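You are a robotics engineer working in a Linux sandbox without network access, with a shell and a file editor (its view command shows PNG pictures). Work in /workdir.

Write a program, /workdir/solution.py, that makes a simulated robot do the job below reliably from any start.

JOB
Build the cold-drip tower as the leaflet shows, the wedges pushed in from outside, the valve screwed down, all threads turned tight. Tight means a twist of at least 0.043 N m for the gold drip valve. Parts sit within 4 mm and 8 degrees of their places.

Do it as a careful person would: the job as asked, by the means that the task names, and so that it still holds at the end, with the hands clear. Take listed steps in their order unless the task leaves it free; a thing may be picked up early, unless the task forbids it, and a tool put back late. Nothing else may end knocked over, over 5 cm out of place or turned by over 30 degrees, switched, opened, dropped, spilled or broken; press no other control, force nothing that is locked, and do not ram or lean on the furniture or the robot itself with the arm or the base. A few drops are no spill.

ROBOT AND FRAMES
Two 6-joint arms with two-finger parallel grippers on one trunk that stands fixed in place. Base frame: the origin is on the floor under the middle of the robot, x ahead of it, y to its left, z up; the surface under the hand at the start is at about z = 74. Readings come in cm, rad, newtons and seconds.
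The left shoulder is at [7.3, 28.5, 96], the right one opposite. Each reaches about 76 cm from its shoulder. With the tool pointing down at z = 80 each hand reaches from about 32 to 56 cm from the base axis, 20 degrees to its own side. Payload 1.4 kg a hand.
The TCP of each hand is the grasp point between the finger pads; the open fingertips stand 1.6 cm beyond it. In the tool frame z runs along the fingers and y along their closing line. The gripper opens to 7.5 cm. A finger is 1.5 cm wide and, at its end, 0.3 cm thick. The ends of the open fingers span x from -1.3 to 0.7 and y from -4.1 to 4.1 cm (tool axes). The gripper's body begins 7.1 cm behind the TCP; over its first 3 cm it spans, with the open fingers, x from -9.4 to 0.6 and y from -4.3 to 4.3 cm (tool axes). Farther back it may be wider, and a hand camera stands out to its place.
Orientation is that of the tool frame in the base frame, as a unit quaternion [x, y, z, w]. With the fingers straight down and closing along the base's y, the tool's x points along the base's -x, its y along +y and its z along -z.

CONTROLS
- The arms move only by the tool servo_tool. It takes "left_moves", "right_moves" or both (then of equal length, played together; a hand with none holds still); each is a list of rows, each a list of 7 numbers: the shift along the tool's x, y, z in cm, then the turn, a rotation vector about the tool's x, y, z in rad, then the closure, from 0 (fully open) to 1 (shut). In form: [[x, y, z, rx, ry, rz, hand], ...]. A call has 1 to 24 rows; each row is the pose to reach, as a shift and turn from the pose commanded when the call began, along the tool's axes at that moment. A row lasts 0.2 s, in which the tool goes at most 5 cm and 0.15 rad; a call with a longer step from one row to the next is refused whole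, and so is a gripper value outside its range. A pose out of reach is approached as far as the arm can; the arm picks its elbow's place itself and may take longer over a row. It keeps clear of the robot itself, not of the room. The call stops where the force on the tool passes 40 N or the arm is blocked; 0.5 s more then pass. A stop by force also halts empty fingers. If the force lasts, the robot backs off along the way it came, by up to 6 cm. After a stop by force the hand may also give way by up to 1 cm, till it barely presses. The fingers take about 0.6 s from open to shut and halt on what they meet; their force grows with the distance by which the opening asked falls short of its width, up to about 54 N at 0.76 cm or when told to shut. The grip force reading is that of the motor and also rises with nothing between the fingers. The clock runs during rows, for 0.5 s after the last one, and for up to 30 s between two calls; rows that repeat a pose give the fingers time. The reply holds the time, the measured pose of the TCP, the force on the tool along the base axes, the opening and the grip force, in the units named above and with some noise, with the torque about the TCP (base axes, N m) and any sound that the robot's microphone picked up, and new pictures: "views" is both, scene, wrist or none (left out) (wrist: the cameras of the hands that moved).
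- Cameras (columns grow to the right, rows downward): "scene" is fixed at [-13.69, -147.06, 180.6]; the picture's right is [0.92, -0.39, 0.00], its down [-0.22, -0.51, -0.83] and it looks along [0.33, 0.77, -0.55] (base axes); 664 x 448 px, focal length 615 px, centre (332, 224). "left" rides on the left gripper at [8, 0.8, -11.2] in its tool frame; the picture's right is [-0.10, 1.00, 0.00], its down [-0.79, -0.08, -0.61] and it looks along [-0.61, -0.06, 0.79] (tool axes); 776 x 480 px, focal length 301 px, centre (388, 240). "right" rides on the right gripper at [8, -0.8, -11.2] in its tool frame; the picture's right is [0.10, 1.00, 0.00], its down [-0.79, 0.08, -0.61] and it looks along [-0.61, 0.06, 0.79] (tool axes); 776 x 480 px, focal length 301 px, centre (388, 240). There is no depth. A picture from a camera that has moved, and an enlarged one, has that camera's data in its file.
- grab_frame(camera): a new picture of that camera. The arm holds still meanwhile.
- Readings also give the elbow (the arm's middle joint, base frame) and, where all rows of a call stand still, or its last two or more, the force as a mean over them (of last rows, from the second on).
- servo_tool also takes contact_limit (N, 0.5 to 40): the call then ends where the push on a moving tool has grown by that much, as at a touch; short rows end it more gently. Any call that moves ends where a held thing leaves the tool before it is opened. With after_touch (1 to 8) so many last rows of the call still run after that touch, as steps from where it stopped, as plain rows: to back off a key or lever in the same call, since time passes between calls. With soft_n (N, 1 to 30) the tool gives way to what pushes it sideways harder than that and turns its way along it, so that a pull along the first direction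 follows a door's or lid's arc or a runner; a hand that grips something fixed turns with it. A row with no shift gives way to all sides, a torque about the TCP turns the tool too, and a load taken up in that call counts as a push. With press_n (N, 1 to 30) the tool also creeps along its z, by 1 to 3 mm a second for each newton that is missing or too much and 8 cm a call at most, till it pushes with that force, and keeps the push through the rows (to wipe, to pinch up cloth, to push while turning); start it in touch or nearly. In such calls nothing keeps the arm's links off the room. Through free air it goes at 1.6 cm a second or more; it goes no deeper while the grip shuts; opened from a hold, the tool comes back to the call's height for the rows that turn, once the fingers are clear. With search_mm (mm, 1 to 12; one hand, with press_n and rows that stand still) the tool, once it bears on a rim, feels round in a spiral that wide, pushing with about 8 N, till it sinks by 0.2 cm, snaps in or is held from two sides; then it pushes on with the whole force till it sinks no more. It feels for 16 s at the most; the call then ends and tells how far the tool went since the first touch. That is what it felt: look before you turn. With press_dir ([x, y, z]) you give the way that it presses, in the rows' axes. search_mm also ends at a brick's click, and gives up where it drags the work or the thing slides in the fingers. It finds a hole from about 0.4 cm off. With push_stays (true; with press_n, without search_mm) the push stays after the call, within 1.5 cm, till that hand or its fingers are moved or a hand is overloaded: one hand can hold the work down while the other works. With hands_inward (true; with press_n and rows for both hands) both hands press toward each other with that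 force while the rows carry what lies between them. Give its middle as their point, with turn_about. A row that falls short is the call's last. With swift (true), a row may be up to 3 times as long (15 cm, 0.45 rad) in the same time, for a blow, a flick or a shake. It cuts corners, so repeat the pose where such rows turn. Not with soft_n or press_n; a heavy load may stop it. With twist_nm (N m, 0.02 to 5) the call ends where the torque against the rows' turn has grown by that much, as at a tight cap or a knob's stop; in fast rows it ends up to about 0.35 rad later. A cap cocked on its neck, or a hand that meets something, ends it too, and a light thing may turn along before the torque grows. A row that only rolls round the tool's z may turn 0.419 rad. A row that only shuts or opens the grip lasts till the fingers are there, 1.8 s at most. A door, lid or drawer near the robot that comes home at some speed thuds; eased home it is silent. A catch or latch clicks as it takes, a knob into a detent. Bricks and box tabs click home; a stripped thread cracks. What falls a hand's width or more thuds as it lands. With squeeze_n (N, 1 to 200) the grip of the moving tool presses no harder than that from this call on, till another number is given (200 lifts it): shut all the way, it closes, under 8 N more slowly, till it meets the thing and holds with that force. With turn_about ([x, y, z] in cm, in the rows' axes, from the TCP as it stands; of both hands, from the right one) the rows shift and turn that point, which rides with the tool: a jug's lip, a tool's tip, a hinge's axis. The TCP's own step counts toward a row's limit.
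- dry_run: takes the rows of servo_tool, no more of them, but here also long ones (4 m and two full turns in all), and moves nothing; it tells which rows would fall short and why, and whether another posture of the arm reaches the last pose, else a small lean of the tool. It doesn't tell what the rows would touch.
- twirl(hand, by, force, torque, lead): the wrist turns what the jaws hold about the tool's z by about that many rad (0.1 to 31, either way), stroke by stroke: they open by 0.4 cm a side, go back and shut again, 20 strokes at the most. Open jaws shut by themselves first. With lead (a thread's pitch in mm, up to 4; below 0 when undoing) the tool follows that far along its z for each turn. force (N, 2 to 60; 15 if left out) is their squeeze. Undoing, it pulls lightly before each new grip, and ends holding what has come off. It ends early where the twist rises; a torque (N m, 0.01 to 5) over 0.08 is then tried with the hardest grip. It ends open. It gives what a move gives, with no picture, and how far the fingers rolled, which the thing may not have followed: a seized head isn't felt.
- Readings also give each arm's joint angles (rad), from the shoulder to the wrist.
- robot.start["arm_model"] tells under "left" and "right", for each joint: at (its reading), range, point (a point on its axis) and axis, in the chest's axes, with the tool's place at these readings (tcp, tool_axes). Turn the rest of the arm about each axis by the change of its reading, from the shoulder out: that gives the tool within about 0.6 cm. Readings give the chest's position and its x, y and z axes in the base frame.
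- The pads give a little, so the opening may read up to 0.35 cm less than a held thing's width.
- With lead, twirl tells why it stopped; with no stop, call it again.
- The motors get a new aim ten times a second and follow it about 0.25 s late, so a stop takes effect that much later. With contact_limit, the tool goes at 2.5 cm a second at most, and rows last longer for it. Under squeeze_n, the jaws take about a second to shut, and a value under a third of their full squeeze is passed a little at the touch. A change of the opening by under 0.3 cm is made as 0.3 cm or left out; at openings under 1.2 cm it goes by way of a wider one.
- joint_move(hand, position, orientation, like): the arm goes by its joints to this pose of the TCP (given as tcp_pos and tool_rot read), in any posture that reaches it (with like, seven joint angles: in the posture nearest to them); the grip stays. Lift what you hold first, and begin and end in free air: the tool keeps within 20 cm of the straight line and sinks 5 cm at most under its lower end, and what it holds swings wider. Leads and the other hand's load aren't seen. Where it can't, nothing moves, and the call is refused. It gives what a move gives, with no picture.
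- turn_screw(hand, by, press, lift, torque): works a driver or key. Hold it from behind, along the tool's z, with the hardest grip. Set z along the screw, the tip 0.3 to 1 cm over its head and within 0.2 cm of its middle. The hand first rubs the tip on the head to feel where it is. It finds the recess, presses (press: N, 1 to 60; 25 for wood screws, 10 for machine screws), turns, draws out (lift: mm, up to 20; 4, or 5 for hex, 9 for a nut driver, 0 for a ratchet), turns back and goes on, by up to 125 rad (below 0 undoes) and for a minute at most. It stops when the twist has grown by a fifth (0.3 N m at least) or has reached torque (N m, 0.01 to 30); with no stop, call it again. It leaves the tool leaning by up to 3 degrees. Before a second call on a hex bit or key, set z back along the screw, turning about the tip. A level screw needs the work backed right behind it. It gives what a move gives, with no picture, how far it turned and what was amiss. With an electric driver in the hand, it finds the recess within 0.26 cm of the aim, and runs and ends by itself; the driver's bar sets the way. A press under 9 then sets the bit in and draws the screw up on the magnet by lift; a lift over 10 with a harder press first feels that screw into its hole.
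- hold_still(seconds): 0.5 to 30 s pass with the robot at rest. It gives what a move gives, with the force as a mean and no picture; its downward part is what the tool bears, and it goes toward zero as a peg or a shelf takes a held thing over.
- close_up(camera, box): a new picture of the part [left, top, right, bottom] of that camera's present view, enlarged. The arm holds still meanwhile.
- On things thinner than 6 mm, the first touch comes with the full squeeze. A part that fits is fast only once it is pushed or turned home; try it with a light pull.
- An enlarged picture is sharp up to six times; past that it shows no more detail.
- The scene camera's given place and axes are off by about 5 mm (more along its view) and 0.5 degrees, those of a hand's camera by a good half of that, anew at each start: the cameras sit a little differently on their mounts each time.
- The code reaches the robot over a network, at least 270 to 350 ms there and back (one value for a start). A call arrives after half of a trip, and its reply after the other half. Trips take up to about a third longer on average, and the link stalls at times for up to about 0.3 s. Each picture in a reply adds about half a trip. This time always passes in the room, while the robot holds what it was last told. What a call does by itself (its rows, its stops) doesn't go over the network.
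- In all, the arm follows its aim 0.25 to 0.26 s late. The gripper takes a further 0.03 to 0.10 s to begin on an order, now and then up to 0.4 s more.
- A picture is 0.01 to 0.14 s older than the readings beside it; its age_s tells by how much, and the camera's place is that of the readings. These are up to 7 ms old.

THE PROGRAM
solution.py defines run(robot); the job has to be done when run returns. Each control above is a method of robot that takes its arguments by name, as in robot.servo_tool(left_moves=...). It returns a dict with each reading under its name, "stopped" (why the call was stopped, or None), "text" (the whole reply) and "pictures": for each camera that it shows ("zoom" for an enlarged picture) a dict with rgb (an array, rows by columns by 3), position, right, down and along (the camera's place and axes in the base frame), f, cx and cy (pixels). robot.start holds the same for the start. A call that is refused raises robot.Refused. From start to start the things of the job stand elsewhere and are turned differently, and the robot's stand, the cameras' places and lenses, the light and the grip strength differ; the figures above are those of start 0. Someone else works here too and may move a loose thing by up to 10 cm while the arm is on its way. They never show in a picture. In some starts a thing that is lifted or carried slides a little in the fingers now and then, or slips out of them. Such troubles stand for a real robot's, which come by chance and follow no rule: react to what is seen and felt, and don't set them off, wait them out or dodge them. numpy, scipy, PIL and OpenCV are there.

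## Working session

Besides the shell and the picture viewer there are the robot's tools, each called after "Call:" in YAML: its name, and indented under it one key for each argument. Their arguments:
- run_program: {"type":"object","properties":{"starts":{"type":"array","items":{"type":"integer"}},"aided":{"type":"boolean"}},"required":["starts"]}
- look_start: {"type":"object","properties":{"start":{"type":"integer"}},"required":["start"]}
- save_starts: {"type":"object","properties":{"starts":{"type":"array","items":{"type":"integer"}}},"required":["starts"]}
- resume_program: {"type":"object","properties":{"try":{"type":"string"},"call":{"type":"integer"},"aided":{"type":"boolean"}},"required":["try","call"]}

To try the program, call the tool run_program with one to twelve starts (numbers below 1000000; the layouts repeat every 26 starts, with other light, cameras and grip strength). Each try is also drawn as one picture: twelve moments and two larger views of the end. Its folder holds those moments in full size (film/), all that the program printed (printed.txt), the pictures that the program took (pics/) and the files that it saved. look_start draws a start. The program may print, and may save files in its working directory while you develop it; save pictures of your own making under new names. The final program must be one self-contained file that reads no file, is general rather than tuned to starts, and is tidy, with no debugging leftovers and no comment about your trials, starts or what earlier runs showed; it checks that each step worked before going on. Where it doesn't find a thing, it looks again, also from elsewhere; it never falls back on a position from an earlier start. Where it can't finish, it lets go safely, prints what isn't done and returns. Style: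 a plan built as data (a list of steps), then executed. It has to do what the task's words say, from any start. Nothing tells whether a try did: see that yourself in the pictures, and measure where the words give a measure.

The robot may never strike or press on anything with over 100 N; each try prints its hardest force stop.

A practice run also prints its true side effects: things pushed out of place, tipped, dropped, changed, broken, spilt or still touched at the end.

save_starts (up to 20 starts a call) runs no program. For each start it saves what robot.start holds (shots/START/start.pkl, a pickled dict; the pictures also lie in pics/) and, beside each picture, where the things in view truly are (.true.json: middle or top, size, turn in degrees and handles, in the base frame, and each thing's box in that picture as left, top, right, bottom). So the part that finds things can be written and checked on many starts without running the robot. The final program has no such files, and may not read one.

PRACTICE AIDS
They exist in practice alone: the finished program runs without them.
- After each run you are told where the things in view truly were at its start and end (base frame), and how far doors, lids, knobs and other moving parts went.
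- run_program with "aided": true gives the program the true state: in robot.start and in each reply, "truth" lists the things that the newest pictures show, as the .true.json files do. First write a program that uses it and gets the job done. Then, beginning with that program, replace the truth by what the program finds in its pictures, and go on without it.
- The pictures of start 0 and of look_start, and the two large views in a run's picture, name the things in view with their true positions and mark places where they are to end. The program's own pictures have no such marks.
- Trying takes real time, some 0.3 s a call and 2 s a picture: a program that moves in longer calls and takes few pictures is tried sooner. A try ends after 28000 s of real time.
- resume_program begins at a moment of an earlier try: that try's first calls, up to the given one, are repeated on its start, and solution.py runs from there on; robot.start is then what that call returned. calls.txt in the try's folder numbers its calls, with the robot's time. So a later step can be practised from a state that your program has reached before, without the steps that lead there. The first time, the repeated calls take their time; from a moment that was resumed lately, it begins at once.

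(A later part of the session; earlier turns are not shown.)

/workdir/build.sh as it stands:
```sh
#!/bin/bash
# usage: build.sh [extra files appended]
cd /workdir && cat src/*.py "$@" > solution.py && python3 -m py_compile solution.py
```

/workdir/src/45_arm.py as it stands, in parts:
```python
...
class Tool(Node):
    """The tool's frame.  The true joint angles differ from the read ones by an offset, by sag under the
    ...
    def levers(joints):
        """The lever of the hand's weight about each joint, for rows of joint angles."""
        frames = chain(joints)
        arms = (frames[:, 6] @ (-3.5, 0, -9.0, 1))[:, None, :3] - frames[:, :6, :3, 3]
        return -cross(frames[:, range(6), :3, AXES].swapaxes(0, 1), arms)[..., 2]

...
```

```bash
cd /workdir && ./build.sh exp/h.py && cat dev.py | head -60 && cat > tmp/f1.py <<'E'
import sys; sys.path.insert(0,'/workdir')
from dev import *
import pickle
np.set_printoptions(precision=1,suppress=True,linewidth=160)
for s in (1,2):
    out=pickle.load(open(f'/workdir/runs/022_start{s}/log.pkl','rb'))
    print(s,len(out),sum(o[3] is not None for o in out))
    for side in (0,1):
        M=np.array([o[0] for o in out]);q=np.array([o[1][side][0] for o in out]);aim=np.array([o[1][side][1] for o in out]);p=np.array([o[1][side][2] for o in out]);q2=np.array([o[2][side] for o in out])
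        lag=(p-(q2-q))*1e3;dq=(q2-q)*1e3;L=Tool.levers(q)
        for j in range(6):
            d=np.sign(p[:,j]);ok=(dq[:,j]*d>3)
            A=np.c_[d,d*np.abs(L[:,j]),np.ones(len(d)),L[:,j]]
            c=np.linalg.lstsq(A[ok],lag[ok,j],rcond=None)[0];r=lag[:,j]-A@c
            print(side,j,'n',ok.sum(),'L',np.round([L[:,j].min(),L[:,j].max()],0),'c',np.round(c,2),'sd by mode',np.array([r[ok&(M==m)].std() for m in range(4)]),'mean',np.array([(r*d)[ok&(M==m)].mean() for m in range(4)]))
E
python3 tmp/f1.py
```

```text
import glob,pickle,sys,json,time,os
os.environ.setdefault('OPENBLAS_NUM_THREADS','1')
for _f in sorted(glob.glob('/workdir/src/*.py')): exec(compile(open(_f).read(),_f,'exec'))
from PIL import Image
np.set_printoptions(precision=3,suppress=True,linewidth=170)
NAMES={'walnut tower base':'base','walnut upright':'upright','bamboo wedge':'wedge','short walnut shelf':'short shelf','long walnut shelf':'long shelf','gold drip dish':'dish','small glass carafe':'carafe','white carafe collar':'collar','short brewing glass':'brewing glass','steel tea basket':'basket','white drip spreader':'spreader','tall blue water glass':'blue glass','round walnut lid':'lid','gold drip valve':'valve'}
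def true_pose(t):
    k=NAMES.get(t['name'])
    if k is None: return None,None
    S=SHAPES[k];R=turn(Z*t['yaw']*DEG)
    if k=='wedge':R=R@turn(Z*np.pi)
    if k=='valve':R=R@turn(Y*t['tilt']*DEG)
    return k,pose(np.array(t['centre'])-R@S.middle,R)
def cam_of(p):
    return pose(p['position'],Rotation.from_matrix(np.array([p['right'],p['down'],p['along']]).T).as_matrix())
def draw(view,items,crop=True,size=None,gain=True,im=None):
    im=view.rgb.astype(float)
    if gain: im=(np.clip(im/np.percentile(im,99.5),0,1)**.7*255)
    im=im.astype(np.uint8);box=[0,0,*view.size];PP=[]
    for S,T in items:
        P=view.edges(S,T,gap=4)[0];PP.append(view.project(carry(T,P))[0])
    if crop and PP and len(np.vstack(PP)):
        A=np.vstack(PP);c=(A.min(0)+A.max(0))/2;h=(A.max(0)-A.min(0)).max()*.6;box=[c[0]-h,c[1]-h,c[0]+h,c[1]+h]
    s=(size or 440)/(box[2]-box[0]) if crop else (size or view.size[0])/view.size[0]
    M=np.array([[s,0,-box[0]*s],[0,s,-box[1]*s]]);out=cv2.warpAffine(im,M,(round((box[2]-box[0])*s),round((box[3]-box[1])*s)),flags=cv2.INTER_CUBIC)
    for i,P in enumerate(PP):
        for u in P: cv2.circle(out,tuple(((u-box[:2])*s*16).astype(int).tolist()),12,[(255,0,0),(0,255,0),(255,255,0),(0,255,255),(255,0,255)][i%5],-1,cv2.LINE_AA,4)
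    return out
def sheet(ims,cols,name='tmp/v.png'):
    h=max(i.shape[0] for i in ims);w=max(i.shape[1] for i in ims);W=np.zeros((h*((len(ims)+cols-1)//cols),w*cols,3),np.uint8)
    for n,i in enumerate(ims): W[h*(n//cols):h*(n//cols)+i.shape[0],w*(n%cols):w*(n%cols)+i.shape[1]]=i
    Image.fromarray(W).save(name)
def plot(series,w=400,h=220,title='',ylim=None,dots=True):
    im=np.full((h,w,3),255,np.uint8);xs=np.concatenate([np.asarray(s[0],float) for s in series]);ys=np.concatenate([np.asarray(s[1],float) for s in series])
    x0,x1=xs.min(),xs.max()+1e-9;y0,y1=ylim or (np.nanmin(ys),np.nanmax(ys)+1e-9)
    f=lambda x,y:(int(30+(x-x0)/(x1-x0)*(w-36)),int(h-14-(y-y0)/(y1-y0)*(h-30)))
    cv2.line(im,f(x0,0),f(x1,0),(200,200,200))
    for i,(x,y) in enumerate(series):
        c=[(220,0,0),(0,140,0),(0,0,220),(200,120,0),(160,0,160),(0,150,150)][i%6];P=[f(a,b) for a,b in zip(x,y) if np.isfinite(b)]
        if dots!='only':cv2.polylines(im,[np.array(P)],False,c,1,cv2.LINE_AA)
        if dots:
            for p in P:cv2.circle(im,p,1,c,-1)
    for t,p in((title,(40,11)),('%.3g'%y1,(0,22)),('%.3g'%y0,(0,h-14)),('%.3g'%x0,(30,h-2)),('%.3g'%x1,(w-40,h-2))):cv2.putText(im,t,p,0,.38,(0,0,0),1,cv2.LINE_AA)
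    return im
1 254 0
0 0 n 230 L [-0. -0.] c [7.7 0.  0.  0. ] sd by mode [2.9 3.  2.3 2.6] mean [-0.6  0.4  0.2 -0.1]
0 1 n 233 L [21. 43.] c [-5.   0.7  7.5 -0.2] sd by mode [5.2 4.5 3.5 3.5] mean [-0.9 -0.2  0.6  0.4]
0 2 n 177 L [25. 37.] c [  6.4   0.3 -13.3   0.2] sd by mode [6.1 4.4 3.4 3.4] mean [-1.4 -0.4  0.8  0.7]
0 3 n 232 L [-0. 14.] c [10.8  0.5  3.  -0.2] sd by mode [4.6 4.5 3.8 3.6] mean [ 0.6 -0.8 -0.3  0.5]
0 4 n 241 L [-2.  4.] c [10.1  0.9 -0.7 -0.7] sd by mode [3.1 2.8 3.  3.1] mean [ 0.2 -0.3  0.1  0.1]
0 5 n 247 L [-0.  0.] c [11.  -2.1 -0.8  1. ] sd by mode [3.  3.3 2.8 2.7] mean [ 0.4 -0.1 -0.  -0.3]
1 0 n 242 L [0. 0.] c [5.6 0.  0.  0. ] sd by mode [3.  2.1 2.  2.3] mean [-0.5  0.3  0.4 -0.1]
1 1 n 216 L [16. 47.] c [-1.6  0.6  3.3 -0.1] sd by mode [4.1 3.7 2.5 3.6] mean [-0.7 -0.8  0.4  0.9]
1 2 n 226 L [25. 37.] c [ 2.1  0.5 -2.7 -0.1] sd by mode [5.4 5.3 3.8 3.9] mean [-0.8  0.4  0.3  0.1]
1 3 n 232 L [-0. 13.] c [12.2  0.4  0.  -0.1] sd by mode [4.  4.  3.4 3.9] mean [ 0.   0.4 -0.1 -0.4]
1 4 n 221 L [-5.  1.] c [13.7  0.3 -0.2 -0.6] sd by mode [2.9 2.8 2.7 2.5] mean [-0.2 -0.1  0.1  0.3]
1 5 n 249 L [-0.  0.] c [ 12.6 -21.8  -0.   -5.8] sd by mode [2.6 3.  2.4 3.2] mean [ 0.   0.2 -0.2 -0. ]
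2 255 0
0 0 n 249 L [-0. -0.] c [5.4 0.  0.9 0. ] sd by mode [3.5 3.  2.1 1.9] mean [-0.7  0.6 -0.2  0.3]
0 1 n 223 L [21. 43.] c [-1.4  0.6  3.6 -0.2] sd by mode [5.4 3.5 2.7 3.5] mean [-1.   0.1 -0.3  1.2]
0 2 n 210 L [24. 37.] c [ 9.3  0.2 -3.9  0. ] sd by mode [5.3 4.  3.6 3. ] mean [ 0.   0.6 -0.7  0.3]
0 3 n 240 L [-1. 14.] c [12.   0.3 -1.2  0.1] sd by mode [4.1 3.8 4.  3.5] mean [-0.3 -0.3 -0.1  0.7]
0 4 n 220 L [-2.  4.] c [13.5  1.  -1.1 -0.8] sd by mode [3.2 3.3 2.4 2.9] mean [-0.5  0.6 -0.4  0.2]
0 5 n 242 L [-0.  0.] c [ 12.5 -13.1  -1.5  -5.8] sd by mode [3.2 2.7 2.6 2.6] mean [ 0.1  0.1 -0.4  0.1]
1 0 n 250 L [0. 0.] c [ 5.3  0.  -0.4  0. ] sd by mode [3.3 2.6 2.  1.7] mean [ 0.1  0.1 -0.1 -0.2]
1 1 n 224 L [16. 47.] c [-2.2  0.6  5.1 -0.2] sd by mode [4.5 3.9 2.8 3.7] mean [-0.9 -1.   0.4  1.7]
1 2 n 215 L [25. 37.] c [ 6.7  0.3 -6.4  0.1] sd by mode [5.7 4.2 4.4 4. ] mean [-0.7  1.  -0.5  0.3]
1 3 n 237 L [-0. 13.] c [11.3  0.3  1.6 -0.1] sd by mode [4.5 3.6 3.6 3.9] mean [-0.9  1.1 -0.3  0.2]
1 4 n 228 L [-5.  1.] c [12.5  0.8  0.4 -0.8] sd by mode [2.6 2.9 2.2 2.8] mean [-0.3  0.2  0.2 -0.1]
1 5 n 236 L [-0.  0.] c [ 13.4 -14.3   0.3  -5.7] sd by mode [2.9 2.7 3.  2.9] mean [ 0.2  0.4 -0.5 -0.1]
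```

```bash
cd /workdir && cat src/10_geometry.py src/30_vision.py src/40_belief.py
```

```text
"""Builds the cold-drip tower of the leaflet with two soft arms.

Every part has an edge model that is fitted to the pictures of the hand cameras.  The fits calibrate
the arms, find the parts and steer each part into its seat.  Lengths are in cm and angles in rad.
"""
import itertools
from collections import namedtuple

import cv2
import numpy as np
from scipy.spatial.distance import cdist
from scipy.spatial.transform import Rotation

cv2.setNumThreads(1)

TABLE = 74.0
X, Y, Z = np.eye(3)
DEG = np.pi / 180


# ---------------------------------------------------------------- geometry

def unit(v):
    return v / (np.linalg.norm(v, axis=-1, keepdims=True) + 1e-12)


def skew(v):
    return np.array([[0, -v[2], v[1]], [v[2], 0, -v[0]], [-v[1], v[0], 0.0]])


def cross(a, b):
    return a[..., [1, 2, 0]] * b[..., [2, 0, 1]] - a[..., [2, 0, 1]] * b[..., [1, 2, 0]]


def turn(vector):
    """The rotation matrix of a rotation vector."""
    return cv2.Rodrigues(np.asarray(vector, float))[0]


def turn_of(matrix):
    """The rotation vector of a rotation matrix."""
    axis = np.array([matrix[2, 1] - matrix[1, 2], matrix[0, 2] - matrix[2, 0], matrix[1, 0] - matrix[0, 1]]) / 2
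    sine, cosine = np.linalg.norm(axis), (matrix[0, 0] + matrix[1, 1] + matrix[2, 2] - 1) / 2
    if cosine < -0.99:
        return Rotation.from_matrix(matrix).as_rotvec()
    return axis * (np.arctan2(sine, cosine) / sine) if sine > 1e-12 else axis


def pose(position=(0, 0, 0), rotation=None):
    result = np.eye(4)
    result[:3, 3] = position
    if rotation is not None:
        result[:3, :3] = rotation
    return result


def flat_pose(x, y, yaw=0.0, z=TABLE):
    return pose((x, y, z), turn(Z * yaw))


def inverse(p):
    return pose(-p[:3, :3].T @ p[:3, 3], p[:3, :3].T)


def carry(p, points):
    return np.asarray(points, float) @ p[:3, :3].T + p[:3, 3]


def shifted(p, shift):
    return pose(p[:3, 3] + shift, p[:3, :3])


def nudged(p, step):
    """The pose shifted by step[:3] and turned about its origin by step[3:], in the outer axes."""
    return pose(p[:3, 3] + step[:3], turn(step[3:]) @ p[:3, :3])


def difference(goal, start):
    """The step that nudges start onto goal."""
    return np.concatenate([goal[:3, 3] - start[:3, 3], turn_of(goal[:3, :3] @ start[:3, :3].T)])


def about(point, vector):
    """The motion that turns by a rotation vector about a point."""
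    rotation = turn(vector)
    return pose(point - rotation @ point, rotation)


def yaw_of(p):
    return np.arctan2(p[1, 0], p[0, 0])


def lean_of(p):
    return np.arccos(np.clip(p[2, 2], -1, 1))


def wrap(angle, period=2 * np.pi):
    return (angle + period / 2) % period - period / 2


def swing(a, b):
    """The smallest rotation vector that takes direction a to direction b."""
    axis = cross(a, b)
    return unit(axis) * np.arctan2(np.linalg.norm(axis), a @ b)


def tool_axes(heading, tilt):
    """Fingers that close level and point down, then tilted toward the heading."""
    return turn(Z * heading) @ turn(-Y * tilt) @ np.diag([-1.0, 1.0, -1.0])


# ---------------------------------------------------------------- fitting a model to a picture

Fit = namedtuple('Fit', 'pose information support length share')
Fit.__doc__ = """A fitted pose and how well the picture fixes it; the part of the edges in sight that was found,
their length, and what share they are of the thing's edges."""


class View:
    """A picture, the pose of its camera, and the solids that may stand in the line of sight."""

    def __init__(self, picture, camera):
        self.rgb, self.camera = picture['rgb'], camera
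        self.focal, self.centre = picture['f'], np.array([picture['cx'], picture['cy']]) - 0.5
        self.size = np.array(self.rgb.shape[1::-1])
        self.mask = np.zeros(self.rgb.shape[:2], np.uint8)
        self.solids, self.balls = [], np.zeros((0, 4))
        self.levels = {}

    def level(self, scale):
        """The picture with evened-out noise, reduced by a power of two."""
        if scale not in self.levels:
            if scale == 1:
                self.levels[1] = cv2.GaussianBlur(16 * np.sqrt(self.rgb + np.float32(8)), (0, 0), 0.7)
            else:
                self.levels[scale] = cv2.pyrDown(self.level(scale // 2))
        return self.levels[scale]

    def project(self, points):
        """Pixels and depths of points."""
        local = (points - self.camera[:3, 3]) @ self.camera[:3, :3]
        depth = np.maximum(local[..., 2], 1e-3)
        return self.centre + self.focal * local[..., :2] / depth[..., None], depth

    def on_level(self, pixels, height):
        """Where the rays of these pixels meet a level plane."""
        flat = (np.asarray(pixels, float) - self.centre) / self.focal
        rays = np.concatenate([flat, np.ones_like(flat[..., :1])], -1) @ self.camera[:3, :3].T
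        return self.camera[:3, 3] + rays * (height - self.camera[2, 3]) / np.minimum(rays[..., 2:], -1e-3)

    def shows(self, pixels, margin=4):
        inside = ((pixels >= margin) & (pixels < self.size - margin)).all(-1)
        index = np.clip(pixels, 0, self.size - 1).astype(int)
        return inside & (self.mask[index[..., 1], index[..., 0]] == 0)

    def edges(self, shape, where, gap=4.0, most=320):
        """Visible edge points of a shape, in its frame and about gap pixels apart, their tangents, and the edges' length."""
        eye = carry(inverse(where), self.camera[:3, 3])
        points, tangents = map(np.vstack, zip((shape.points, shape.tangents), shape.outline(eye)))
        shown = np.flatnonzero(self.shows(self.project(carry(where, points))[0]))
        apart = shape.SPACING * self.focal / np.linalg.norm(eye - shape.middle)
        stride = max(1, int(gap / apart), len(shown) // (2 * most))
        points, tangents = points[shown[::stride]], tangents[shown[::stride]]
        keep = ~shape.hides(points, eye) & (np.abs((unit(points - eye) * tangents).sum(1)) < 0.96)
        outer = carry(where, points)
        rays = unit(outer - self.camera[:3, 3])
        for other, there in self.solids:
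            offset = carry(there, other.middle) - self.camera[:3, 3]
            near = keep & (offset @ offset - (rays @ offset) ** 2 < other.radius ** 2)
            if near.any():
                back = inverse(there)
                keep[near] = ~other.hides(carry(back, outer[near]), carry(back, self.camera[:3, 3]))
        offsets = self.balls[:, :3] - self.camera[:3, 3]
        along = rays @ offsets.T
        within = self.balls[:, 3] ** 2 - (offsets ** 2).sum(1) + along ** 2
        length = np.linalg.norm(outer - self.camera[:3, 3], axis=1)[:, None]
        keep &= ~((within > 0) & (along > 0) & (along - np.sqrt(np.abs(within)) < length)).any(1)
        return points[keep], tangents[keep], keep.sum() * stride * shape.SPACING

    def whole_length(self, shape, where):
        """The length of the edges that would show with nothing in the way."""
        eye = carry(inverse(where), self.camera[:3, 3])
        points = np.vstack([shape.points, shape.outline(eye)[0]])[::7]
        return (~shape.hides(points, eye)).sum() * 7 * shape.SPACING

    def cover(self, points, mask):
        """Marks the hull of points in a mask."""
        pixels, depth = self.project(points)
        if depth.min() > 0.5:
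            cv2.fillConvexPoly(mask, cv2.convexHull(np.clip(pixels, -2e4, 2e4).astype(np.int32)), 1)

    def normals(self, where, points, tangents):
        """Pixels of edge points, the edges' normals in the picture, and how a nudge moves them along these."""
        outer = carry(where, points)
        pixels, depth = self.project(outer)
        along = unit(self.project(outer + 0.01 * tangents @ where[:3, :3].T)[0] - pixels)
        normal = along[:, ::-1] * (-1, 1)
        flat = (pixels - self.centre) / self.focal
        pull = np.column_stack([normal, -(normal * flat).sum(1)]) @ self.camera[:3, :3].T * (self.focal / depth)[:, None]
        return pixels, normal, np.hstack([pull, cross(outer - where[:3, 3], pull)])

    def steps(self, pixels, normal, reach, scale):
        """How sharply the colour changes across each edge, pixel by pixel within reach of it."""
        across = np.arange(-reach - 2, reach + 3)[None, :, None] * normal[:, None] + pixels[:, None] / scale
        along = (normal[:, ::-1] * (-1.5, 1.5))[:, None]
        places = np.vstack([across - along, across, across + along]).astype(np.float32)
        colours = cv2.remap(self.level(scale), places, None, cv2.INTER_LINEAR, borderMode=cv2.BORDER_REPLICATE)
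        colours = colours.reshape(3, len(pixels), -1, 3).mean(0)
        return np.sqrt(((colours[:, 2:] - colours[:, :-2]) ** 2).mean(2)) / 2


def nearest_edges(steps, spread):
    """For each row of steps, the offset and the strength of the likeliest edge."""
    middle, before, after = steps[:, 1:-1], steps[:, :-2], steps[:, 2:]
    offsets = np.arange(middle.shape[1]) - middle.shape[1] // 2
    peaks = (middle >= before) & (middle > after)
    merit = peaks * np.maximum(middle - 0.5, 0) / (middle + 4) * np.exp(-0.5 * (offsets / spread) ** 2)
    rows, best = np.arange(len(steps)), merit.argmax(1)
    a, b, c = before[rows, best], middle[rows, best], after[rows, best]
    return offsets[best] + np.clip(0.5 * (a - c) / np.minimum(a - 2 * b + c, -1e-6), -0.5, 0.5), b * (merit[rows, best] > 0)


def fit_pose(view, shape, start, prior, slack=0.3, centre=None):
    """Fits a shape to a view from a start that is within slack of the truth.

    prior is the information about the pose, which holds around centre (the start if left out)."""
    where, centre = start, start if centre is None else centre
    pixels_per_cm = view.focal / np.linalg.norm(carry(start, shape.middle) - view.camera[:3, 3])
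    spread = max(slack * pixels_per_cm, 2.0)
    for spread in np.geomspace(spread, 1.3, 3 + int(2 * np.log2(spread / 1.3))):
        scale = 2 ** int(np.clip(np.log2(spread / 2.5), 0, 3))
        points, tangents, length = view.edges(shape, where, gap=max(4.0, 2.0 * scale))
        if len(points) < 10:
            return Fit(start, np.zeros((6, 6)), 0.0, 0.0, 0.0)
        pixels, normal, slope = view.normals(where, points, tangents)
        offset, strength = nearest_edges(view.steps(pixels, normal, int(2 * spread / scale) + 1, scale), spread / scale)
        offset, step = offset * scale, np.zeros(6)
        trust = np.minimum(strength / 3, 1) * min(1.0, 25 / len(points)) / ((0.35 * spread) ** 2 + (0.025 * pixels_per_cm) ** 2)
        away = difference(centre, where)
        for width in (1.5, 0.8, 0.5, 0.5):
            weight = trust / (1 + ((offset - slope @ step) / (width * spread)) ** 2) ** 2
            information = slope.T @ (slope * weight[:, None])
            step = np.linalg.solve(information + prior, slope.T @ (weight * offset) + prior @ away)
        where = nudged(where, step)
    found = (np.abs(offset - slope @ step) < max(1.0, 0.035 * pixels_per_cm)) & (strength > 1.0)
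    spots, apart = pixels + normal * (offset * found)[:, None], length / len(points)
    weight = 1 / (cdist(spots, spots) <= 0.55 * apart * pixels_per_cm).sum(1)
    share = (len(points) >= 20) * length / view.whole_length(shape, where)
    return Fit(where, information, weight @ found / weight.sum(), weight.sum() * apart, share)


def edge_maps(view, scale):
    """For eight directions of an edge's normal, how strong such an edge is at or near each pixel."""
    key = 'edges', scale
    if key not in view.levels:
        image = view.level(scale)
        gx, gy = cv2.Sobel(image, cv2.CV_32F, 1, 0) / 8, cv2.Sobel(image, cv2.CV_32F, 0, 1) / 8
        xx, xy, yy = (cv2.GaussianBlur(cv2.transform(p, np.full((1, 3), 1 / 3)), (0, 0), 0.7) for p in (gx * gx, gx * gy, gy * gy))
        maps = []
        for a in np.arange(8) * np.pi / 8:
            contrast = np.sqrt(np.maximum((xx - yy) * np.float32(np.cos(2 * a)) + xy * np.float32(2 * np.sin(2 * a)) - 0.7 * (xx + yy), 0) / 0.3)
            maps.append(cv2.GaussianBlur(contrast / (contrast + 2), (0, 0), 0.8))
        view.levels[key] = (np.array(maps) * 255).astype(np.uint8)
    return view.levels[key]


def match(view, shape, where, shifts, scale):
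    """How well the shape's edges meet the picture's, for each shift of its pose."""
    points, tangents, _ = view.edges(shape, where, gap=3.0 * scale, most=90)
    if len(points) < 10:
        return np.zeros(len(shifts))
    normal = view.normals(where, points, tangents)[1]
    bins = np.round(np.arctan2(normal[:, 1], normal[:, 0]) * 8 / np.pi).astype(int) % 8
    maps = edge_maps(view, scale)
    index = view.project(carry(where, points)[None] + shifts[:, None])[0] / scale + 0.5
    columns, rows = (np.clip(index[..., i], 0, maps.shape[2 - i] - 1).astype(int) for i in (0, 1))
    inside = (index > 0).all(2) & (index < maps.shape[:0:-1]).all(2)
    return np.where(inside, maps[bins, rows, columns], 50).mean(1) / 255


def search(view, shape, start, prior, reach, yaws=(0.0,), tries=2):
    """Looks for a shape within reach of a start pose, across the line of sight, and fits it."""
    ray = carry(start, shape.middle) - view.camera[:3, 3]
    pixel = np.linalg.norm(ray) / view.focal
    scale = 2 ** int(np.clip(np.log2(reach / pixel / 7), 0, np.clip(np.log2(shape.radius / pixel / 12), 0, 3)))
    sideways = unit(cross(ray, Z) + 1e-3 * X)
    onward = cross(Z, sideways) / max(abs(unit(ray)[2]), 0.4) if abs(unit(ray)[2]) > 0.3 else unit(cross(sideways, ray))
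    grid = np.arange(-int(reach / pixel / scale), int(reach / pixel / scale) + 1, max(1, int(reach / pixel / scale / 14))) * pixel * scale
    shifts = (grid[:, None, None] * sideways + grid[None, :, None] * onward).reshape(-1, 3)
    starts = [about(carry(start, shape.middle), Z * yaw) @ start for yaw in yaws]
    scores = np.array([match(view, shape, s, shifts, scale) for s in starts])
    fits = []
    for _ in range(tries):
        i, j = np.unravel_index(scores.argmax(), scores.shape)
        fits.append(fit_pose(view, shape, shifted(starts[i], shifts[j]), prior, 2.0 * pixel * scale, start))
        scores[max(i - 1, 0):i + 2, np.linalg.norm(shifts - shifts[j], axis=1) < 3 * pixel * scale] = 0
    return max(fits, key=lambda f: f.support)


# ---------------------------------------------------------------- what is known, and how well

class Trouble(Exception):
    """Something did not go as planned."""


class Blocked(Trouble):
    """An arm has no clear way, and has not moved."""


class Awkward(Trouble):
    """A part has to be put down and taken anew."""


def doubt(shift, angle, rise=None, yaw=None, pivot=(0, 0, 0)):
    """The covariance of a pose with these deviations, for turns about a pivot that is offset from its origin."""
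    rise, yaw = shift if rise is None else rise, angle if yaw is None else yaw
    lever = np.eye(6)
    lever[:3, 3:] = skew(pivot)
    return lever @ np.diag(np.array([shift, shift, rise, angle, angle, yaw]) ** 2) @ lever.T


class Belief:
    """A Kalman filter over the errors of all nodes; each node owns a slice of the covariance."""

    def __init__(self):
        self.covariance, self.nodes = np.zeros((0, 0)), []

    def add(self, node, covariance):
        part = slice(len(self.covariance), len(self.covariance) + len(covariance))
        self.covariance = np.pad(self.covariance, (0, len(covariance)))
        self.covariance[part, part] = covariance
        self.nodes.append(node)
        return part

    def replace(self, part, slope, noise):
        """The errors of one part become slope times all errors, plus noise."""
        rows = slope @ self.covariance
        self.covariance[part], self.covariance[:, part] = rows, rows.T
        self.covariance[part, part] = rows @ slope.T + noise

    def update(self, slope, information, pull):
        """Takes in a measurement of slope times the errors; pull is its information times its surprise."""
        shared = self.covariance @ slope.T
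        gain = shared @ np.linalg.inv(np.eye(len(pull)) + information @ slope @ shared)
        step = gain @ pull
        self.covariance -= gain @ information @ shared.T
        self.covariance = (self.covariance + self.covariance.T) / 2 + np.diag((0.04 * step) ** 2)
        for node in self.nodes:
            node.correct(step[node.part])


class Node:
    """A frame whose pose in its parent, or in the room, is estimated."""

    def __init__(self, belief, parent, local, covariance):
        self.belief, self.parent, self.local = belief, parent, local
        self.part = belief.add(self, covariance)

    @property
    def outer(self):
        return self.parent.pose if self.parent else np.eye(4)

    @property
    def pose(self):
        return self.outer @ self.local

    def own_slope(self, point):
        slope = np.kron(np.eye(2), self.outer[:3, :3])
        slope[:3, 3:] = skew(self.pose[:3, 3] - point) @ slope[3:, 3:]
        return slope

    def slope(self, point):
        """How this frame is nudged, about a point in the room, by each error of the belief."""
        slope = self.parent.slope(point) if self.parent else np.zeros((6, len(self.belief.covariance)))
        slope[:, self.part] += self.own_slope(point)
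        return slope

    def doubt_from(self, other, point):
        """The covariance of this frame's pose as seen from another, about a point."""
        slope = self.slope(point) - other.slope(point)
        return slope @ self.belief.covariance @ slope.T

    def correct(self, step):
        self.local = nudged(self.local, step)

    def loosen(self, covariance):
        """Adds doubt that is given in the room's axes."""
        axes = np.kron(np.eye(2), self.outer[:3, :3])
        self.belief.covariance[self.part, self.part] += axes.T @ covariance @ axes

    def attach(self, parent):
        """From now on the frame rides with another parent."""
        here = self.pose
        slope = self.slope(here[:3, 3]) - (parent.slope(here[:3, 3]) if parent else 0)
        self.parent = parent
        self.local = inverse(self.outer) @ here
        self.belief.replace(self.part, np.kron(np.eye(2), self.outer[:3, :3]).T @ slope, 0)

    def put(self, parent, where, covariance):
        """Forgets the frame's past and sets it at a pose in the room."""
        self.parent = parent
        self.local = inverse(self.outer) @ where
        self.belief.replace(self.part, np.zeros((6, len(self.belief.covariance))), 0)
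        self.loosen(covariance)
```

```bash
cd /workdir && cat src/52_grasps.py src/55_world.py
```

```text
# ---------------------------------------------------------------- ways to hold the parts, and their seats

Grasp = namedtuple('Grasp', 'tool width cost')
Grasp.__doc__ = "The tool's pose in a part's frame, the part's width there, and a penalty."
PAD = np.array([0.1, 0, 1.0])
TILTS = (-15, 0, 10, 20, 30, 38, 45, 50)
STANDOFF = 5.0


def pinch(point, heading, tilt, width, cost=0.0):
    axes = tool_axes(heading * DEG, tilt * DEG)
    return Grasp(pose(point - axes @ PAD, axes), width, cost)


def pinches(lowest, width, tilts=TILTS, x=0.0, headings=(0,), cost=0.0):
    """Grasps whose fingertips come down to a height on the part; those that show it from aside are preferred."""
    return [pinch((x, 0, lowest + 0.6 * np.cos(tilt * DEG) + 0.55 * np.sin(abs(tilt) * DEG)), heading, tilt, width,
                  cost + abs(tilt - 25) / 100) for tilt in tilts for heading in headings]


GRASPS = {
    'base': pinches(0.7, 2.63, TILTS[1:7], x=9.19, headings=(90, -90)),
    'upright': [pinch((0, 0, height), 90, tilt, 1.2, tilt / 100)
                for height, tilt in ((19.5, 10), (19, 25), (17.5, 40), (16, 55), (14, 70), (13, 85))],
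    'short shelf': pinches(0.25, 5.8, (0, 4, 8), x=-4.5) + pinches(0.25, 5.8, (20, 35, 45), x=-3.0)
    + pinches(0.3, 5.8, (47, 50), x=-8.3, cost=0.5),
    'long shelf': pinches(0.25, 5.8, TILTS[:7]) + pinches(0.25, 5.8, TILTS[1:7], x=-3.5, cost=0.3),
    'wedge': pinches(0.3, 1.6, x=-0.95) + pinches(0.7, 1.6, TILTS[1:7], x=-1.3, headings=(180,), cost=0.6),
    'dish': pinches(0.62, 5.8),
    'carafe': pinches(2.3, 5.0),
    'collar': pinches(0.7, 4.8),
    'brewing glass': pinches(3.4, 5.6, TILTS + (60,)),
    'basket': pinches(3.9, 5.6, TILTS + (60,)),
    'spreader': pinches(0.65, 1.56),
    'blue glass': pinches(4.2, 5.6, TILTS + (60,)),
    'lid': pinches(0.8, 5.6),
    'valve': [pinch(KNOB * Z, 0, tilt, 2.6) for tilt in (60, 72, 84, 96, 108, 120, 130, -45, -60, -75, -90)],
}
SQUEEZES = {'base': 60, 'upright': 35, 'short shelf': 45, 'long shelf': 45}

Seat = namedtuple('Seat', 'name kind on local gates way short', defaults=(Z, 0.0))
Seat.__doc__ = """A part's place: its pose in the frames of the parts it sits on, and the way out of it.  Each gate is a
distance along that way where the fit gets narrower, with the error that may be left there; short is where it is let go."""


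def seat_pose(seat, poses, out=0.0):
    """The pose of a part some way out of its seat; poses maps the names of the parts in place to their poses."""
    ends = [poses[name] @ seat.local @ pose(out * seat.way) for name in seat.on] or [seat.local @ pose(out * seat.way)]
    if len(ends) == 1:
        return ends[0]
    a, b = (end[:3, 3] for end in ends)
    return pose((a + b) / 2, turn(Z * np.arctan2(b[1] - a[1], b[0] - a[0])))


def on_table(kind, x, y, yaw):
    where = resting(kind, x, y, yaw)
    where[2, 3] = TABLE if kind != 'valve' else where[2, 3]
    return Seat('the table', kind, (), where, ((0.3, 0.4),), where[2, :3])


def turns_of(kind):
    """The turns about its own axis that leave a part as it was."""
    count = 24 if SHAPES[kind].round else KINDS[kind].turns
    return np.array([flat_pose(0, 0, 2 * np.pi * i / count, 0) for i in range(count)])


def opening_for(grasp, kind, letting_go=False):
    return min(grasp.width + (0.8 if letting_go or kind == 'base' else 1.5), FULL_OPENING)


def backed(tools, distance):
    return tools @ pose(-distance * Z)


def grasp_costs(arm, kind, grasps, stations, things, letting_go=False):
    """What each grasp and turn costs for a part that passes some poses and is taken or left at the first of them.

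    things maps obstacles to their poses."""
    tools = np.array(stations) @ (turns_of(kind) @ np.array([grasp.tool for grasp in grasps])[:, None])[:, :, None]
    joints = arm.solve(np.concatenate([tools, backed(tools[:, :, :1], STANDOFF / 2), backed(tools[:, :, :1], STANDOFF)], 2))
    margin, room = arm.margin(joints).min(2), np.full(tools.shape[:2], -1.0)
    for i, grasp in enumerate(grasps):
        possible = margin[i] > -0.05
        if possible.any():
            space = Space(arm, things, opening_for(grasp, kind, letting_go))
            room[i, possible] = space.clearance(joints[i, possible], 1.5).reshape(possible.sum(), -1).min(1)
    return 6 * np.exp(-np.maximum(room, -1) / 0.35) + 4 * np.exp(-np.maximum(margin, -0.2) / 0.06) + [[grasp.cost / 2] for grasp in grasps]


def taking_costs(arm, thing, where, things):
    return grasp_costs(arm, thing.kind, GRASPS[thing.kind], [where, shifted(where, 3 * Z)], things)


def giving_costs(arm, seat, poses, things, grasps=None):
    stations = [seat_pose(seat, poses, out) for out in np.linspace(seat.short, seat.gates[0][0] + 0.6, 3)]
    return grasp_costs(arm, seat.kind, grasps or GRASPS[seat.kind], stations, things, letting_go=True)


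Move = namedtuple('Move', 'cost arm grasp turn')
TOO_COSTLY = 7.0


def best_move(arms, kind, taking, giving):
    """The best arm, grasp and turn to take a part with, from each arm's costs at the two ends."""
    totals = np.array([a.min(1) + b.min(1) for a, b in zip(taking, giving)])
    side, grasp = np.unravel_index(totals.argmin(), totals.shape)
    return Move(totals.min(), arms[side], GRASPS[kind][grasp], turns_of(kind)[taking[side][grasp].argmin()])


UPRIGHTS = ('first upright', 'second upright')
SEATS = {seat.name: seat for seat in (
    Seat('first upright', 'upright', ('base',), pose((-SLOT_AT, 0, 0.4)), ((1.6, 0.12),)),
    Seat('second upright', 'upright', ('base',), pose((SLOT_AT, 0, 0.4)), ((1.6, 0.12),)),
    Seat('dish', 'dish', ('base',), pose(1.55 * Z), ((0.45, 0.1),)),
    Seat('carafe', 'carafe', ('dish',), pose(0.4 * Z), ((1.1, 0.15),)),
    Seat('collar', 'collar', ('carafe',), pose(5.4 * Z), ((0.8, 0.08),)),
    Seat('short shelf', 'short shelf', UPRIGHTS, pose(LOWER_SHOULDER * Z), ((12.6, 0.13), (9.5, 0.14))),
    Seat('brewing glass', 'brewing glass', ('short shelf',), pose(-1.4 * Z), ((2.6, 0.18),)),
    Seat('basket', 'basket', ('brewing glass',), pose(1.46 * Z), ((3.84, 0.3), (1.04, 0.14))),
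    Seat('spreader', 'spreader', ('basket',), pose(4.05 * Z), ((0.65, 0.15),)),
    Seat('long shelf', 'long shelf', UPRIGHTS, pose(UPPER_SHOULDER * Z), ((3.1, 0.13),)),
    Seat('first wedge', 'wedge', UPRIGHTS[:1], flat_pose(-0.6, 0, 0, 21.9), ((2.5, 0.1),), -X, 0.6),
    Seat('second wedge', 'wedge', UPRIGHTS[1:], flat_pose(0.6, 0, np.pi, 21.9), ((2.5, 0.1),), -X, 0.6),
    Seat('blue glass', 'blue glass', ('long shelf',), pose(-1.4 * Z), ((2.6, 0.18),)),
    Seat('lid', 'lid', ('blue glass',), pose(6.78 * Z), ((0.72, 0.06),)),
    Seat('valve', 'valve', ('blue glass',), pose(1.6 * Z), ((6.95, 0.12),)),
)}


# ---------------------------------------------------------------- watching the table

def camera_pose(picture):
    axes = np.array([picture['right'], picture['down'], picture['along']]).T
    return pose(picture['position'], Rotation.from_matrix(axes).as_matrix())


class Camera(Node):
    def __init__(self, name, picture, belief, parent, local, covariance):
        super().__init__(belief, parent, local, covariance)
        self.name = name
        self.lens = {'rgb': np.zeros_like(picture['rgb']), **{key: picture[key] for key in ('f', 'cx', 'cy')}}


class Thing(Node):
    def __init__(self, belief, kind, where, covariance):
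        super().__init__(belief, None, where, covariance)
        self.kind, self.shape = kind, SHAPES[kind]

    @property
    def middle(self):
        return carry(self.pose, self.shape.middle)

    @property
    def corners(self):
        return carry(self.pose, self.shape.corners)


class World:
    """The robot and the things around it, as far as they are known."""

    def __init__(self, robot):
        self.robot, self.belief, self.things, self.placed = robot, Belief(), [], {}
        self.arms = self.left, self.right = [Arm(self, side, robot.start) for side in ('left', 'right')]
        self.last_seen, picture = {}, robot.start['pictures']['scene']
        self.scene = Camera('scene', picture, self.belief, None, camera_pose(picture), doubt(0.7, 0.008))

    def call(self, control, **arguments):
        reply = getattr(self.robot, control)(**arguments)
        for arm in self.arms if 'left_joint angles' in reply else ():
            arm.read(reply)
        return reply

    def other(self, arm):
        return self.left if arm is self.right else self.right

    def all(self, kind):
        return [thing for thing in self.things if thing.kind == kind]

    def poses(self):
        return {name: thing.pose for name, thing in self.placed.items()}

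    def forget(self, thing):
        self.things.remove(thing)
        self.last_seen[thing.kind] = thing.middle

    def missing(self):
        return [kind for kind in KINDS if len(self.all(kind)) < KINDS[kind].count]

    def view(self, camera, picture):
        """A view with the robot's own parts marked as standing in the way."""
        for arm in self.arms:
            if arm.camera is camera:
                arm.read_picture(picture)
        view = View(picture, camera.pose)
        view.source = camera
        for arm in self.arms:
            if arm.camera is camera:
                pieces = [[*FINGER_BACK[:2], *FINGER_PAD[:3], (-2.6, 0, -1.125)],
                          [*FINGER_BACK[1:], (0.65, 0, -7), (-9.9, 0, -5.1), (-9.9, 2.3, -7), (-2.6, 0, -1.125)]]
                for half in [half for piece in pieces for half in np.split(both_fingers(piece, arm.opening), 2)]:
                    view.cover(carry(arm.pose, half), view.mask)
                view.cover(carry(arm.pose, list(itertools.product((-9.6, 0.9), (-5.2, 5.2), (-5.9, -14)))), view.mask)
                view.mask = cv2.dilate(view.mask, np.ones((5 + 2 * int(view.focal / 300),) * 2, np.uint8))
            else:
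                centres, radii = arm.balls(arm.joints)
                view.balls = np.vstack([view.balls, np.column_stack([centres[0], np.maximum(radii, 0.3) + 0.1])])
        return view

    def picture(self, camera, points=None, most=4.0):
        """A new view, enlarged on these points."""
        whole = View(camera.lens, camera.pose)
        pixels = np.clip(whole.project(points)[0] if points is not None else [(0, 0), whole.size], 0, whole.size)
        share = np.clip(((pixels.max(0) - pixels.min(0) + 16) / whole.size).max(), 1 / most, 1)
        if share > 0.85:
            return self.view(camera, self.call('grab_frame', camera=camera.name)['pictures'][camera.name])
        corner = np.clip((pixels.max(0) + pixels.min(0) - share * whole.size) / 2, 0, (1 - share) * whole.size)
        return self.close_up(camera, [*corner, *(corner + share * whole.size)])

    def close_up(self, camera, part):
        return self.view(camera, self.call('close_up', camera=camera.name, box=[int(value) for value in part])['pictures']['zoom'])

    def fit(self, view, shape, where, covariance, ignored=None):
        """Fits a shape whose pose, as the view's camera sees it, has this covariance."""
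        view.camera = view.source.pose
        view.solids = [(thing.shape, thing.pose) for thing in self.things if thing is not ignored]
        ray = unit(carry(where, shape.middle) - view.camera[:3, 3])
        slopes = np.array([np.hstack([np.eye(3), -skew(offset)]) for offset in shape.corners @ where[:3, :3].T])
        slopes = (np.eye(3) - np.outer(ray, ray)) @ slopes
        reach = 2.2 * np.sqrt(np.trace(slopes @ covariance @ slopes.swapaxes(1, 2), axis1=1, axis2=2).mean())
        prior = np.linalg.inv(covariance + 1e-8 * np.eye(6))
        if reach < 0.7:
            return fit_pose(view, shape, where, prior, reach / 2), prior
        span = 0 if shape.round and lean_of(where) < 0.5 else min(int(np.sqrt(covariance[5, 5]) * shape.radius * 4), 6)
        return search(view, shape, where, prior, min(reach, 8.0), np.arange(-span, span + 1) * 0.45 / shape.radius), prior

    def observe(self, view, thing, leeway=1.0):
        """Corrects the belief by a thing's edges.  Tells whether it was seen, or None if it is out of sight."""
        where = thing.pose
        slope = thing.slope(where[:3, 3]) - view.source.slope(where[:3, 3])
        expected = slope @ self.belief.covariance @ slope.T
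        moved = leeway ** 2 * doubt(0.12, 0.012, pivot=thing.middle - where[:3, 3])
        fit, prior = self.fit(view, thing.shape, where, expected + moved, thing)
        if fit.length < (2 if fit.share > 0.1 else 6):
            return None
        if fit.support < (0.4 if thing.shape.clear else 0.5):
            return False
        pull = (fit.information + prior) @ difference(fit.pose, where)
        tight = expected @ np.linalg.inv(np.eye(6) + fit.information @ expected)
        if pull @ (np.linalg.inv(fit.information + prior) - tight) @ pull > 20:
            thing.loosen(moved)
        self.belief.update(slope, fit.information, pull)
        return True

    def landmarks(self, view, most=8, besides=()):
        """Corrects the belief by the solid things that show best in a view."""
        def shown(thing):
            pixels, depth = view.project(carry(thing.pose, thing.shape.points[::8]))
            return view.shows(pixels).sum() / depth.mean() * (3 if thing.kind == 'base' else 1)

        plain = [thing for thing in self.things if not thing.shape.clear and thing.kind != 'leaflet' and thing not in besides]
        return sum(bool(self.observe(view, thing)) for thing in sorted(filter(shown, plain), key=shown, reverse=True)[:most])

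    def look(self, camera, things, around=None, leeway=1.0):
        """Takes a close picture of things, or of points around which they matter; tells which were seen."""
        view = self.picture(camera, np.vstack([thing.corners for thing in things]) if around is None else around)
        return [self.observe(view, thing, leeway) for thing in things]

    def find_fingers(self, arm):
        """Calibrates a hand camera's mount by the outline of the fingers."""
        lines = [pair for line in (FINGER_BACK[:3], FINGER_PAD) for pair in zip(line, line[1:])] + [(FINGER_BACK[0], FINGER_PAD[0])]
        shape = Shape([box(-1, 1, 1, -1, 1)], lines=both_fingers(lines, arm.opening), clear=True)
        view = self.picture(arm.camera, carry(arm.pose, list(itertools.product((0.65,), (-6, 6), (2.5, -4)))))
        view.mask[:], view.balls, where = 0, view.balls[:0], arm.pose
        prior = np.linalg.inv(arm.tool.doubt_from(arm.camera, where[:3, 3]))
        fit = search(view, shape, where, prior, 1.2)
        if fit.support > 0.6:
            slope = arm.tool.slope(where[:3, 3]) - arm.camera.slope(where[:3, 3])
            self.belief.update(slope, fit.information, (fit.information + prior) @ difference(fit.pose, where))
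        return fit.support > 0.6

    def explained(self, view):
        """A mask of what the robot and the known things cover in a view."""
        taken = view.mask.copy()
        for thing in self.things:
            for piece in thing.shape.pieces:
                view.cover(carry(thing.pose, piece), taken)
        pixels, depths = view.project(view.balls[:, :3])
        for pixel, depth, radius in zip(pixels, depths, view.balls[:, 3]):
            if depth > 2 * radius:
                cv2.circle(taken, np.clip(pixel, -2e4, 2e4).astype(int).tolist(), int(radius * view.focal / depth), 1, -1)
        return cv2.dilate(taken, np.ones((3, 3), np.uint8))

    def try_kind(self, view, kind, where, shift):
        """Fits a kind of thing near a resting pose; tells the fit and how much speaks for it, 0 if it is not there."""
        shape, slope = SHAPES[kind], view.source.slope(where[:3, 3])
        covariance = np.diag(np.diag(slope @ self.belief.covariance @ slope.T) * (0, 0, 1, 1, 1, 0))
        fit = self.fit(view, shape, where, covariance + resting_doubt(kind, where, shift, shift / shape.radius))[0]
        inside, around = likeness(view, kind, fit.pose, np.zeros((1, 3)), self.explained(view))
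        plausible = inside[0] > (0.2 if shape.clear else 0.38) and around[0] > (0.75 if kind == 'wedge' else 0.45)
        plausible = (plausible or shape.radius > 7 and fit.support > 0.72) and fit.share > 0.45
        if KINDS[kind].stuff == 'white':
            middle = sampled(view, 'white', carry(fit.pose, WHITE_MIDDLES[kind] * Z), view.mask, 0)
            plausible = plausible and (middle > 0.5) == (kind == 'spreader')
        plausible = plausible and fit.support > LEAST_SUPPORT.get(kind, 0.55) and self.vacant(kind, fit.pose)
        return fit, (fit.support - 0.4) * fit.length * plausible

    def guesses(self, view, kind):
        if kind == 'upright':
            return [resting(kind, *carry(rack.pose, side * RACK_PITCH / 2 * X)[:2], yaw_of(rack.pose))
                    for rack in self.all('rack') for side in (-1, 1)]
        return sightings(view, kind, self.explained(view))

    def scan(self, view, kinds):
        """Looks for missing things in a view and confirms each by a close picture."""
        for kind in [kind for kind in kinds if kind in self.missing()]:
            shape = SHAPES[kind]
            view.camera, view.solids = view.source.pose, []
            for guess in self.guesses(view, kind):
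                if kind in self.missing() and self.vacant(kind, guess):
                    fit = self.try_kind(view, kind, guess, 0.5)[0]
                    if fit.support > LEAST_SUPPORT.get(kind, 0.55) - 0.15 and fit.share > 0.25:
                        around = carry(fit.pose, shape.corners + 1.5 * np.sign(shape.corners - shape.middle))
                        self.confirm(self.picture(view.source, around, 6.0), kind, fit.pose)

    def vacant(self, kind, where):
        """Whether no known thing fills the place."""
        inner = carry(where, SHAPES[kind].hull)
        return all((thing.shape.distance(carry(inverse(thing.pose), inner)) < -0.3).mean() < 0.15 and
                   np.linalg.norm(thing.middle - carry(where, SHAPES[kind].middle)) > (0.5 if 'rest' in (kind, thing.kind) else 2.5)
                   for thing in self.things)

    def confirm(self, view, kind, where):
        """Takes a sighting in, as the kind of thing that fits the view best."""
        pixel = view.project(carry(where, SHAPES[kind].middle))[0]
        fits = {}
        for rival in next((group for group in LOOK_ALIKE if kind in group), [kind]):
            spot = view.on_level(pixel, carry(resting(rival, 0, 0, 0), SHAPES[rival].middle)[2])
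            fits[rival] = self.try_kind(view, rival, resting(rival, *spot[:2], yaw_of(where)), 0.3 if rival == kind else 0.6)
        kind = max(fits, key=lambda name: fits[name][1])
        fit, merit = fits[kind]
        if merit > 0 and kind in self.missing():
            usual = resting(kind, *carry(fit.pose, SHAPES[kind].middle)[:2], yaw_of(fit.pose))
            thing = Thing(self.belief, kind, usual, resting_doubt(kind, usual, 4.0))
            slope = thing.slope(usual[:3, 3]) - view.source.slope(usual[:3, 3])
            self.belief.update(slope, fit.information, fit.information @ difference(fit.pose, usual))
            self.things.append(thing)

    def search_with(self, camera):
        """Scans all that a camera sees: the whole picture, then, for small things, its parts."""
        whole = self.picture(camera)
        self.landmarks(whole)
        self.scan(whole, KINDS)
        for corner in itertools.product((0, 0.32, 0.64), repeat=2):
            small = [kind for kind in self.missing() if SHAPES[kind].radius < 7]
            pixels = (corner + np.mgrid[0:0.36:6j, 0:0.36:6j].reshape(2, -1).T) * (whole.size - 1)
            spots = whole.on_level(pixels, TABLE)[:, :2]
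            useful = ((spots > TABLE_LOW) & (spots < TABLE_HIGH)).all(1) & whole.shows(pixels, 0)
            if small and useful.mean() > 0.2:
                self.scan(self.close_up(camera, [*pixels[0], *pixels[-1]]), small)
```

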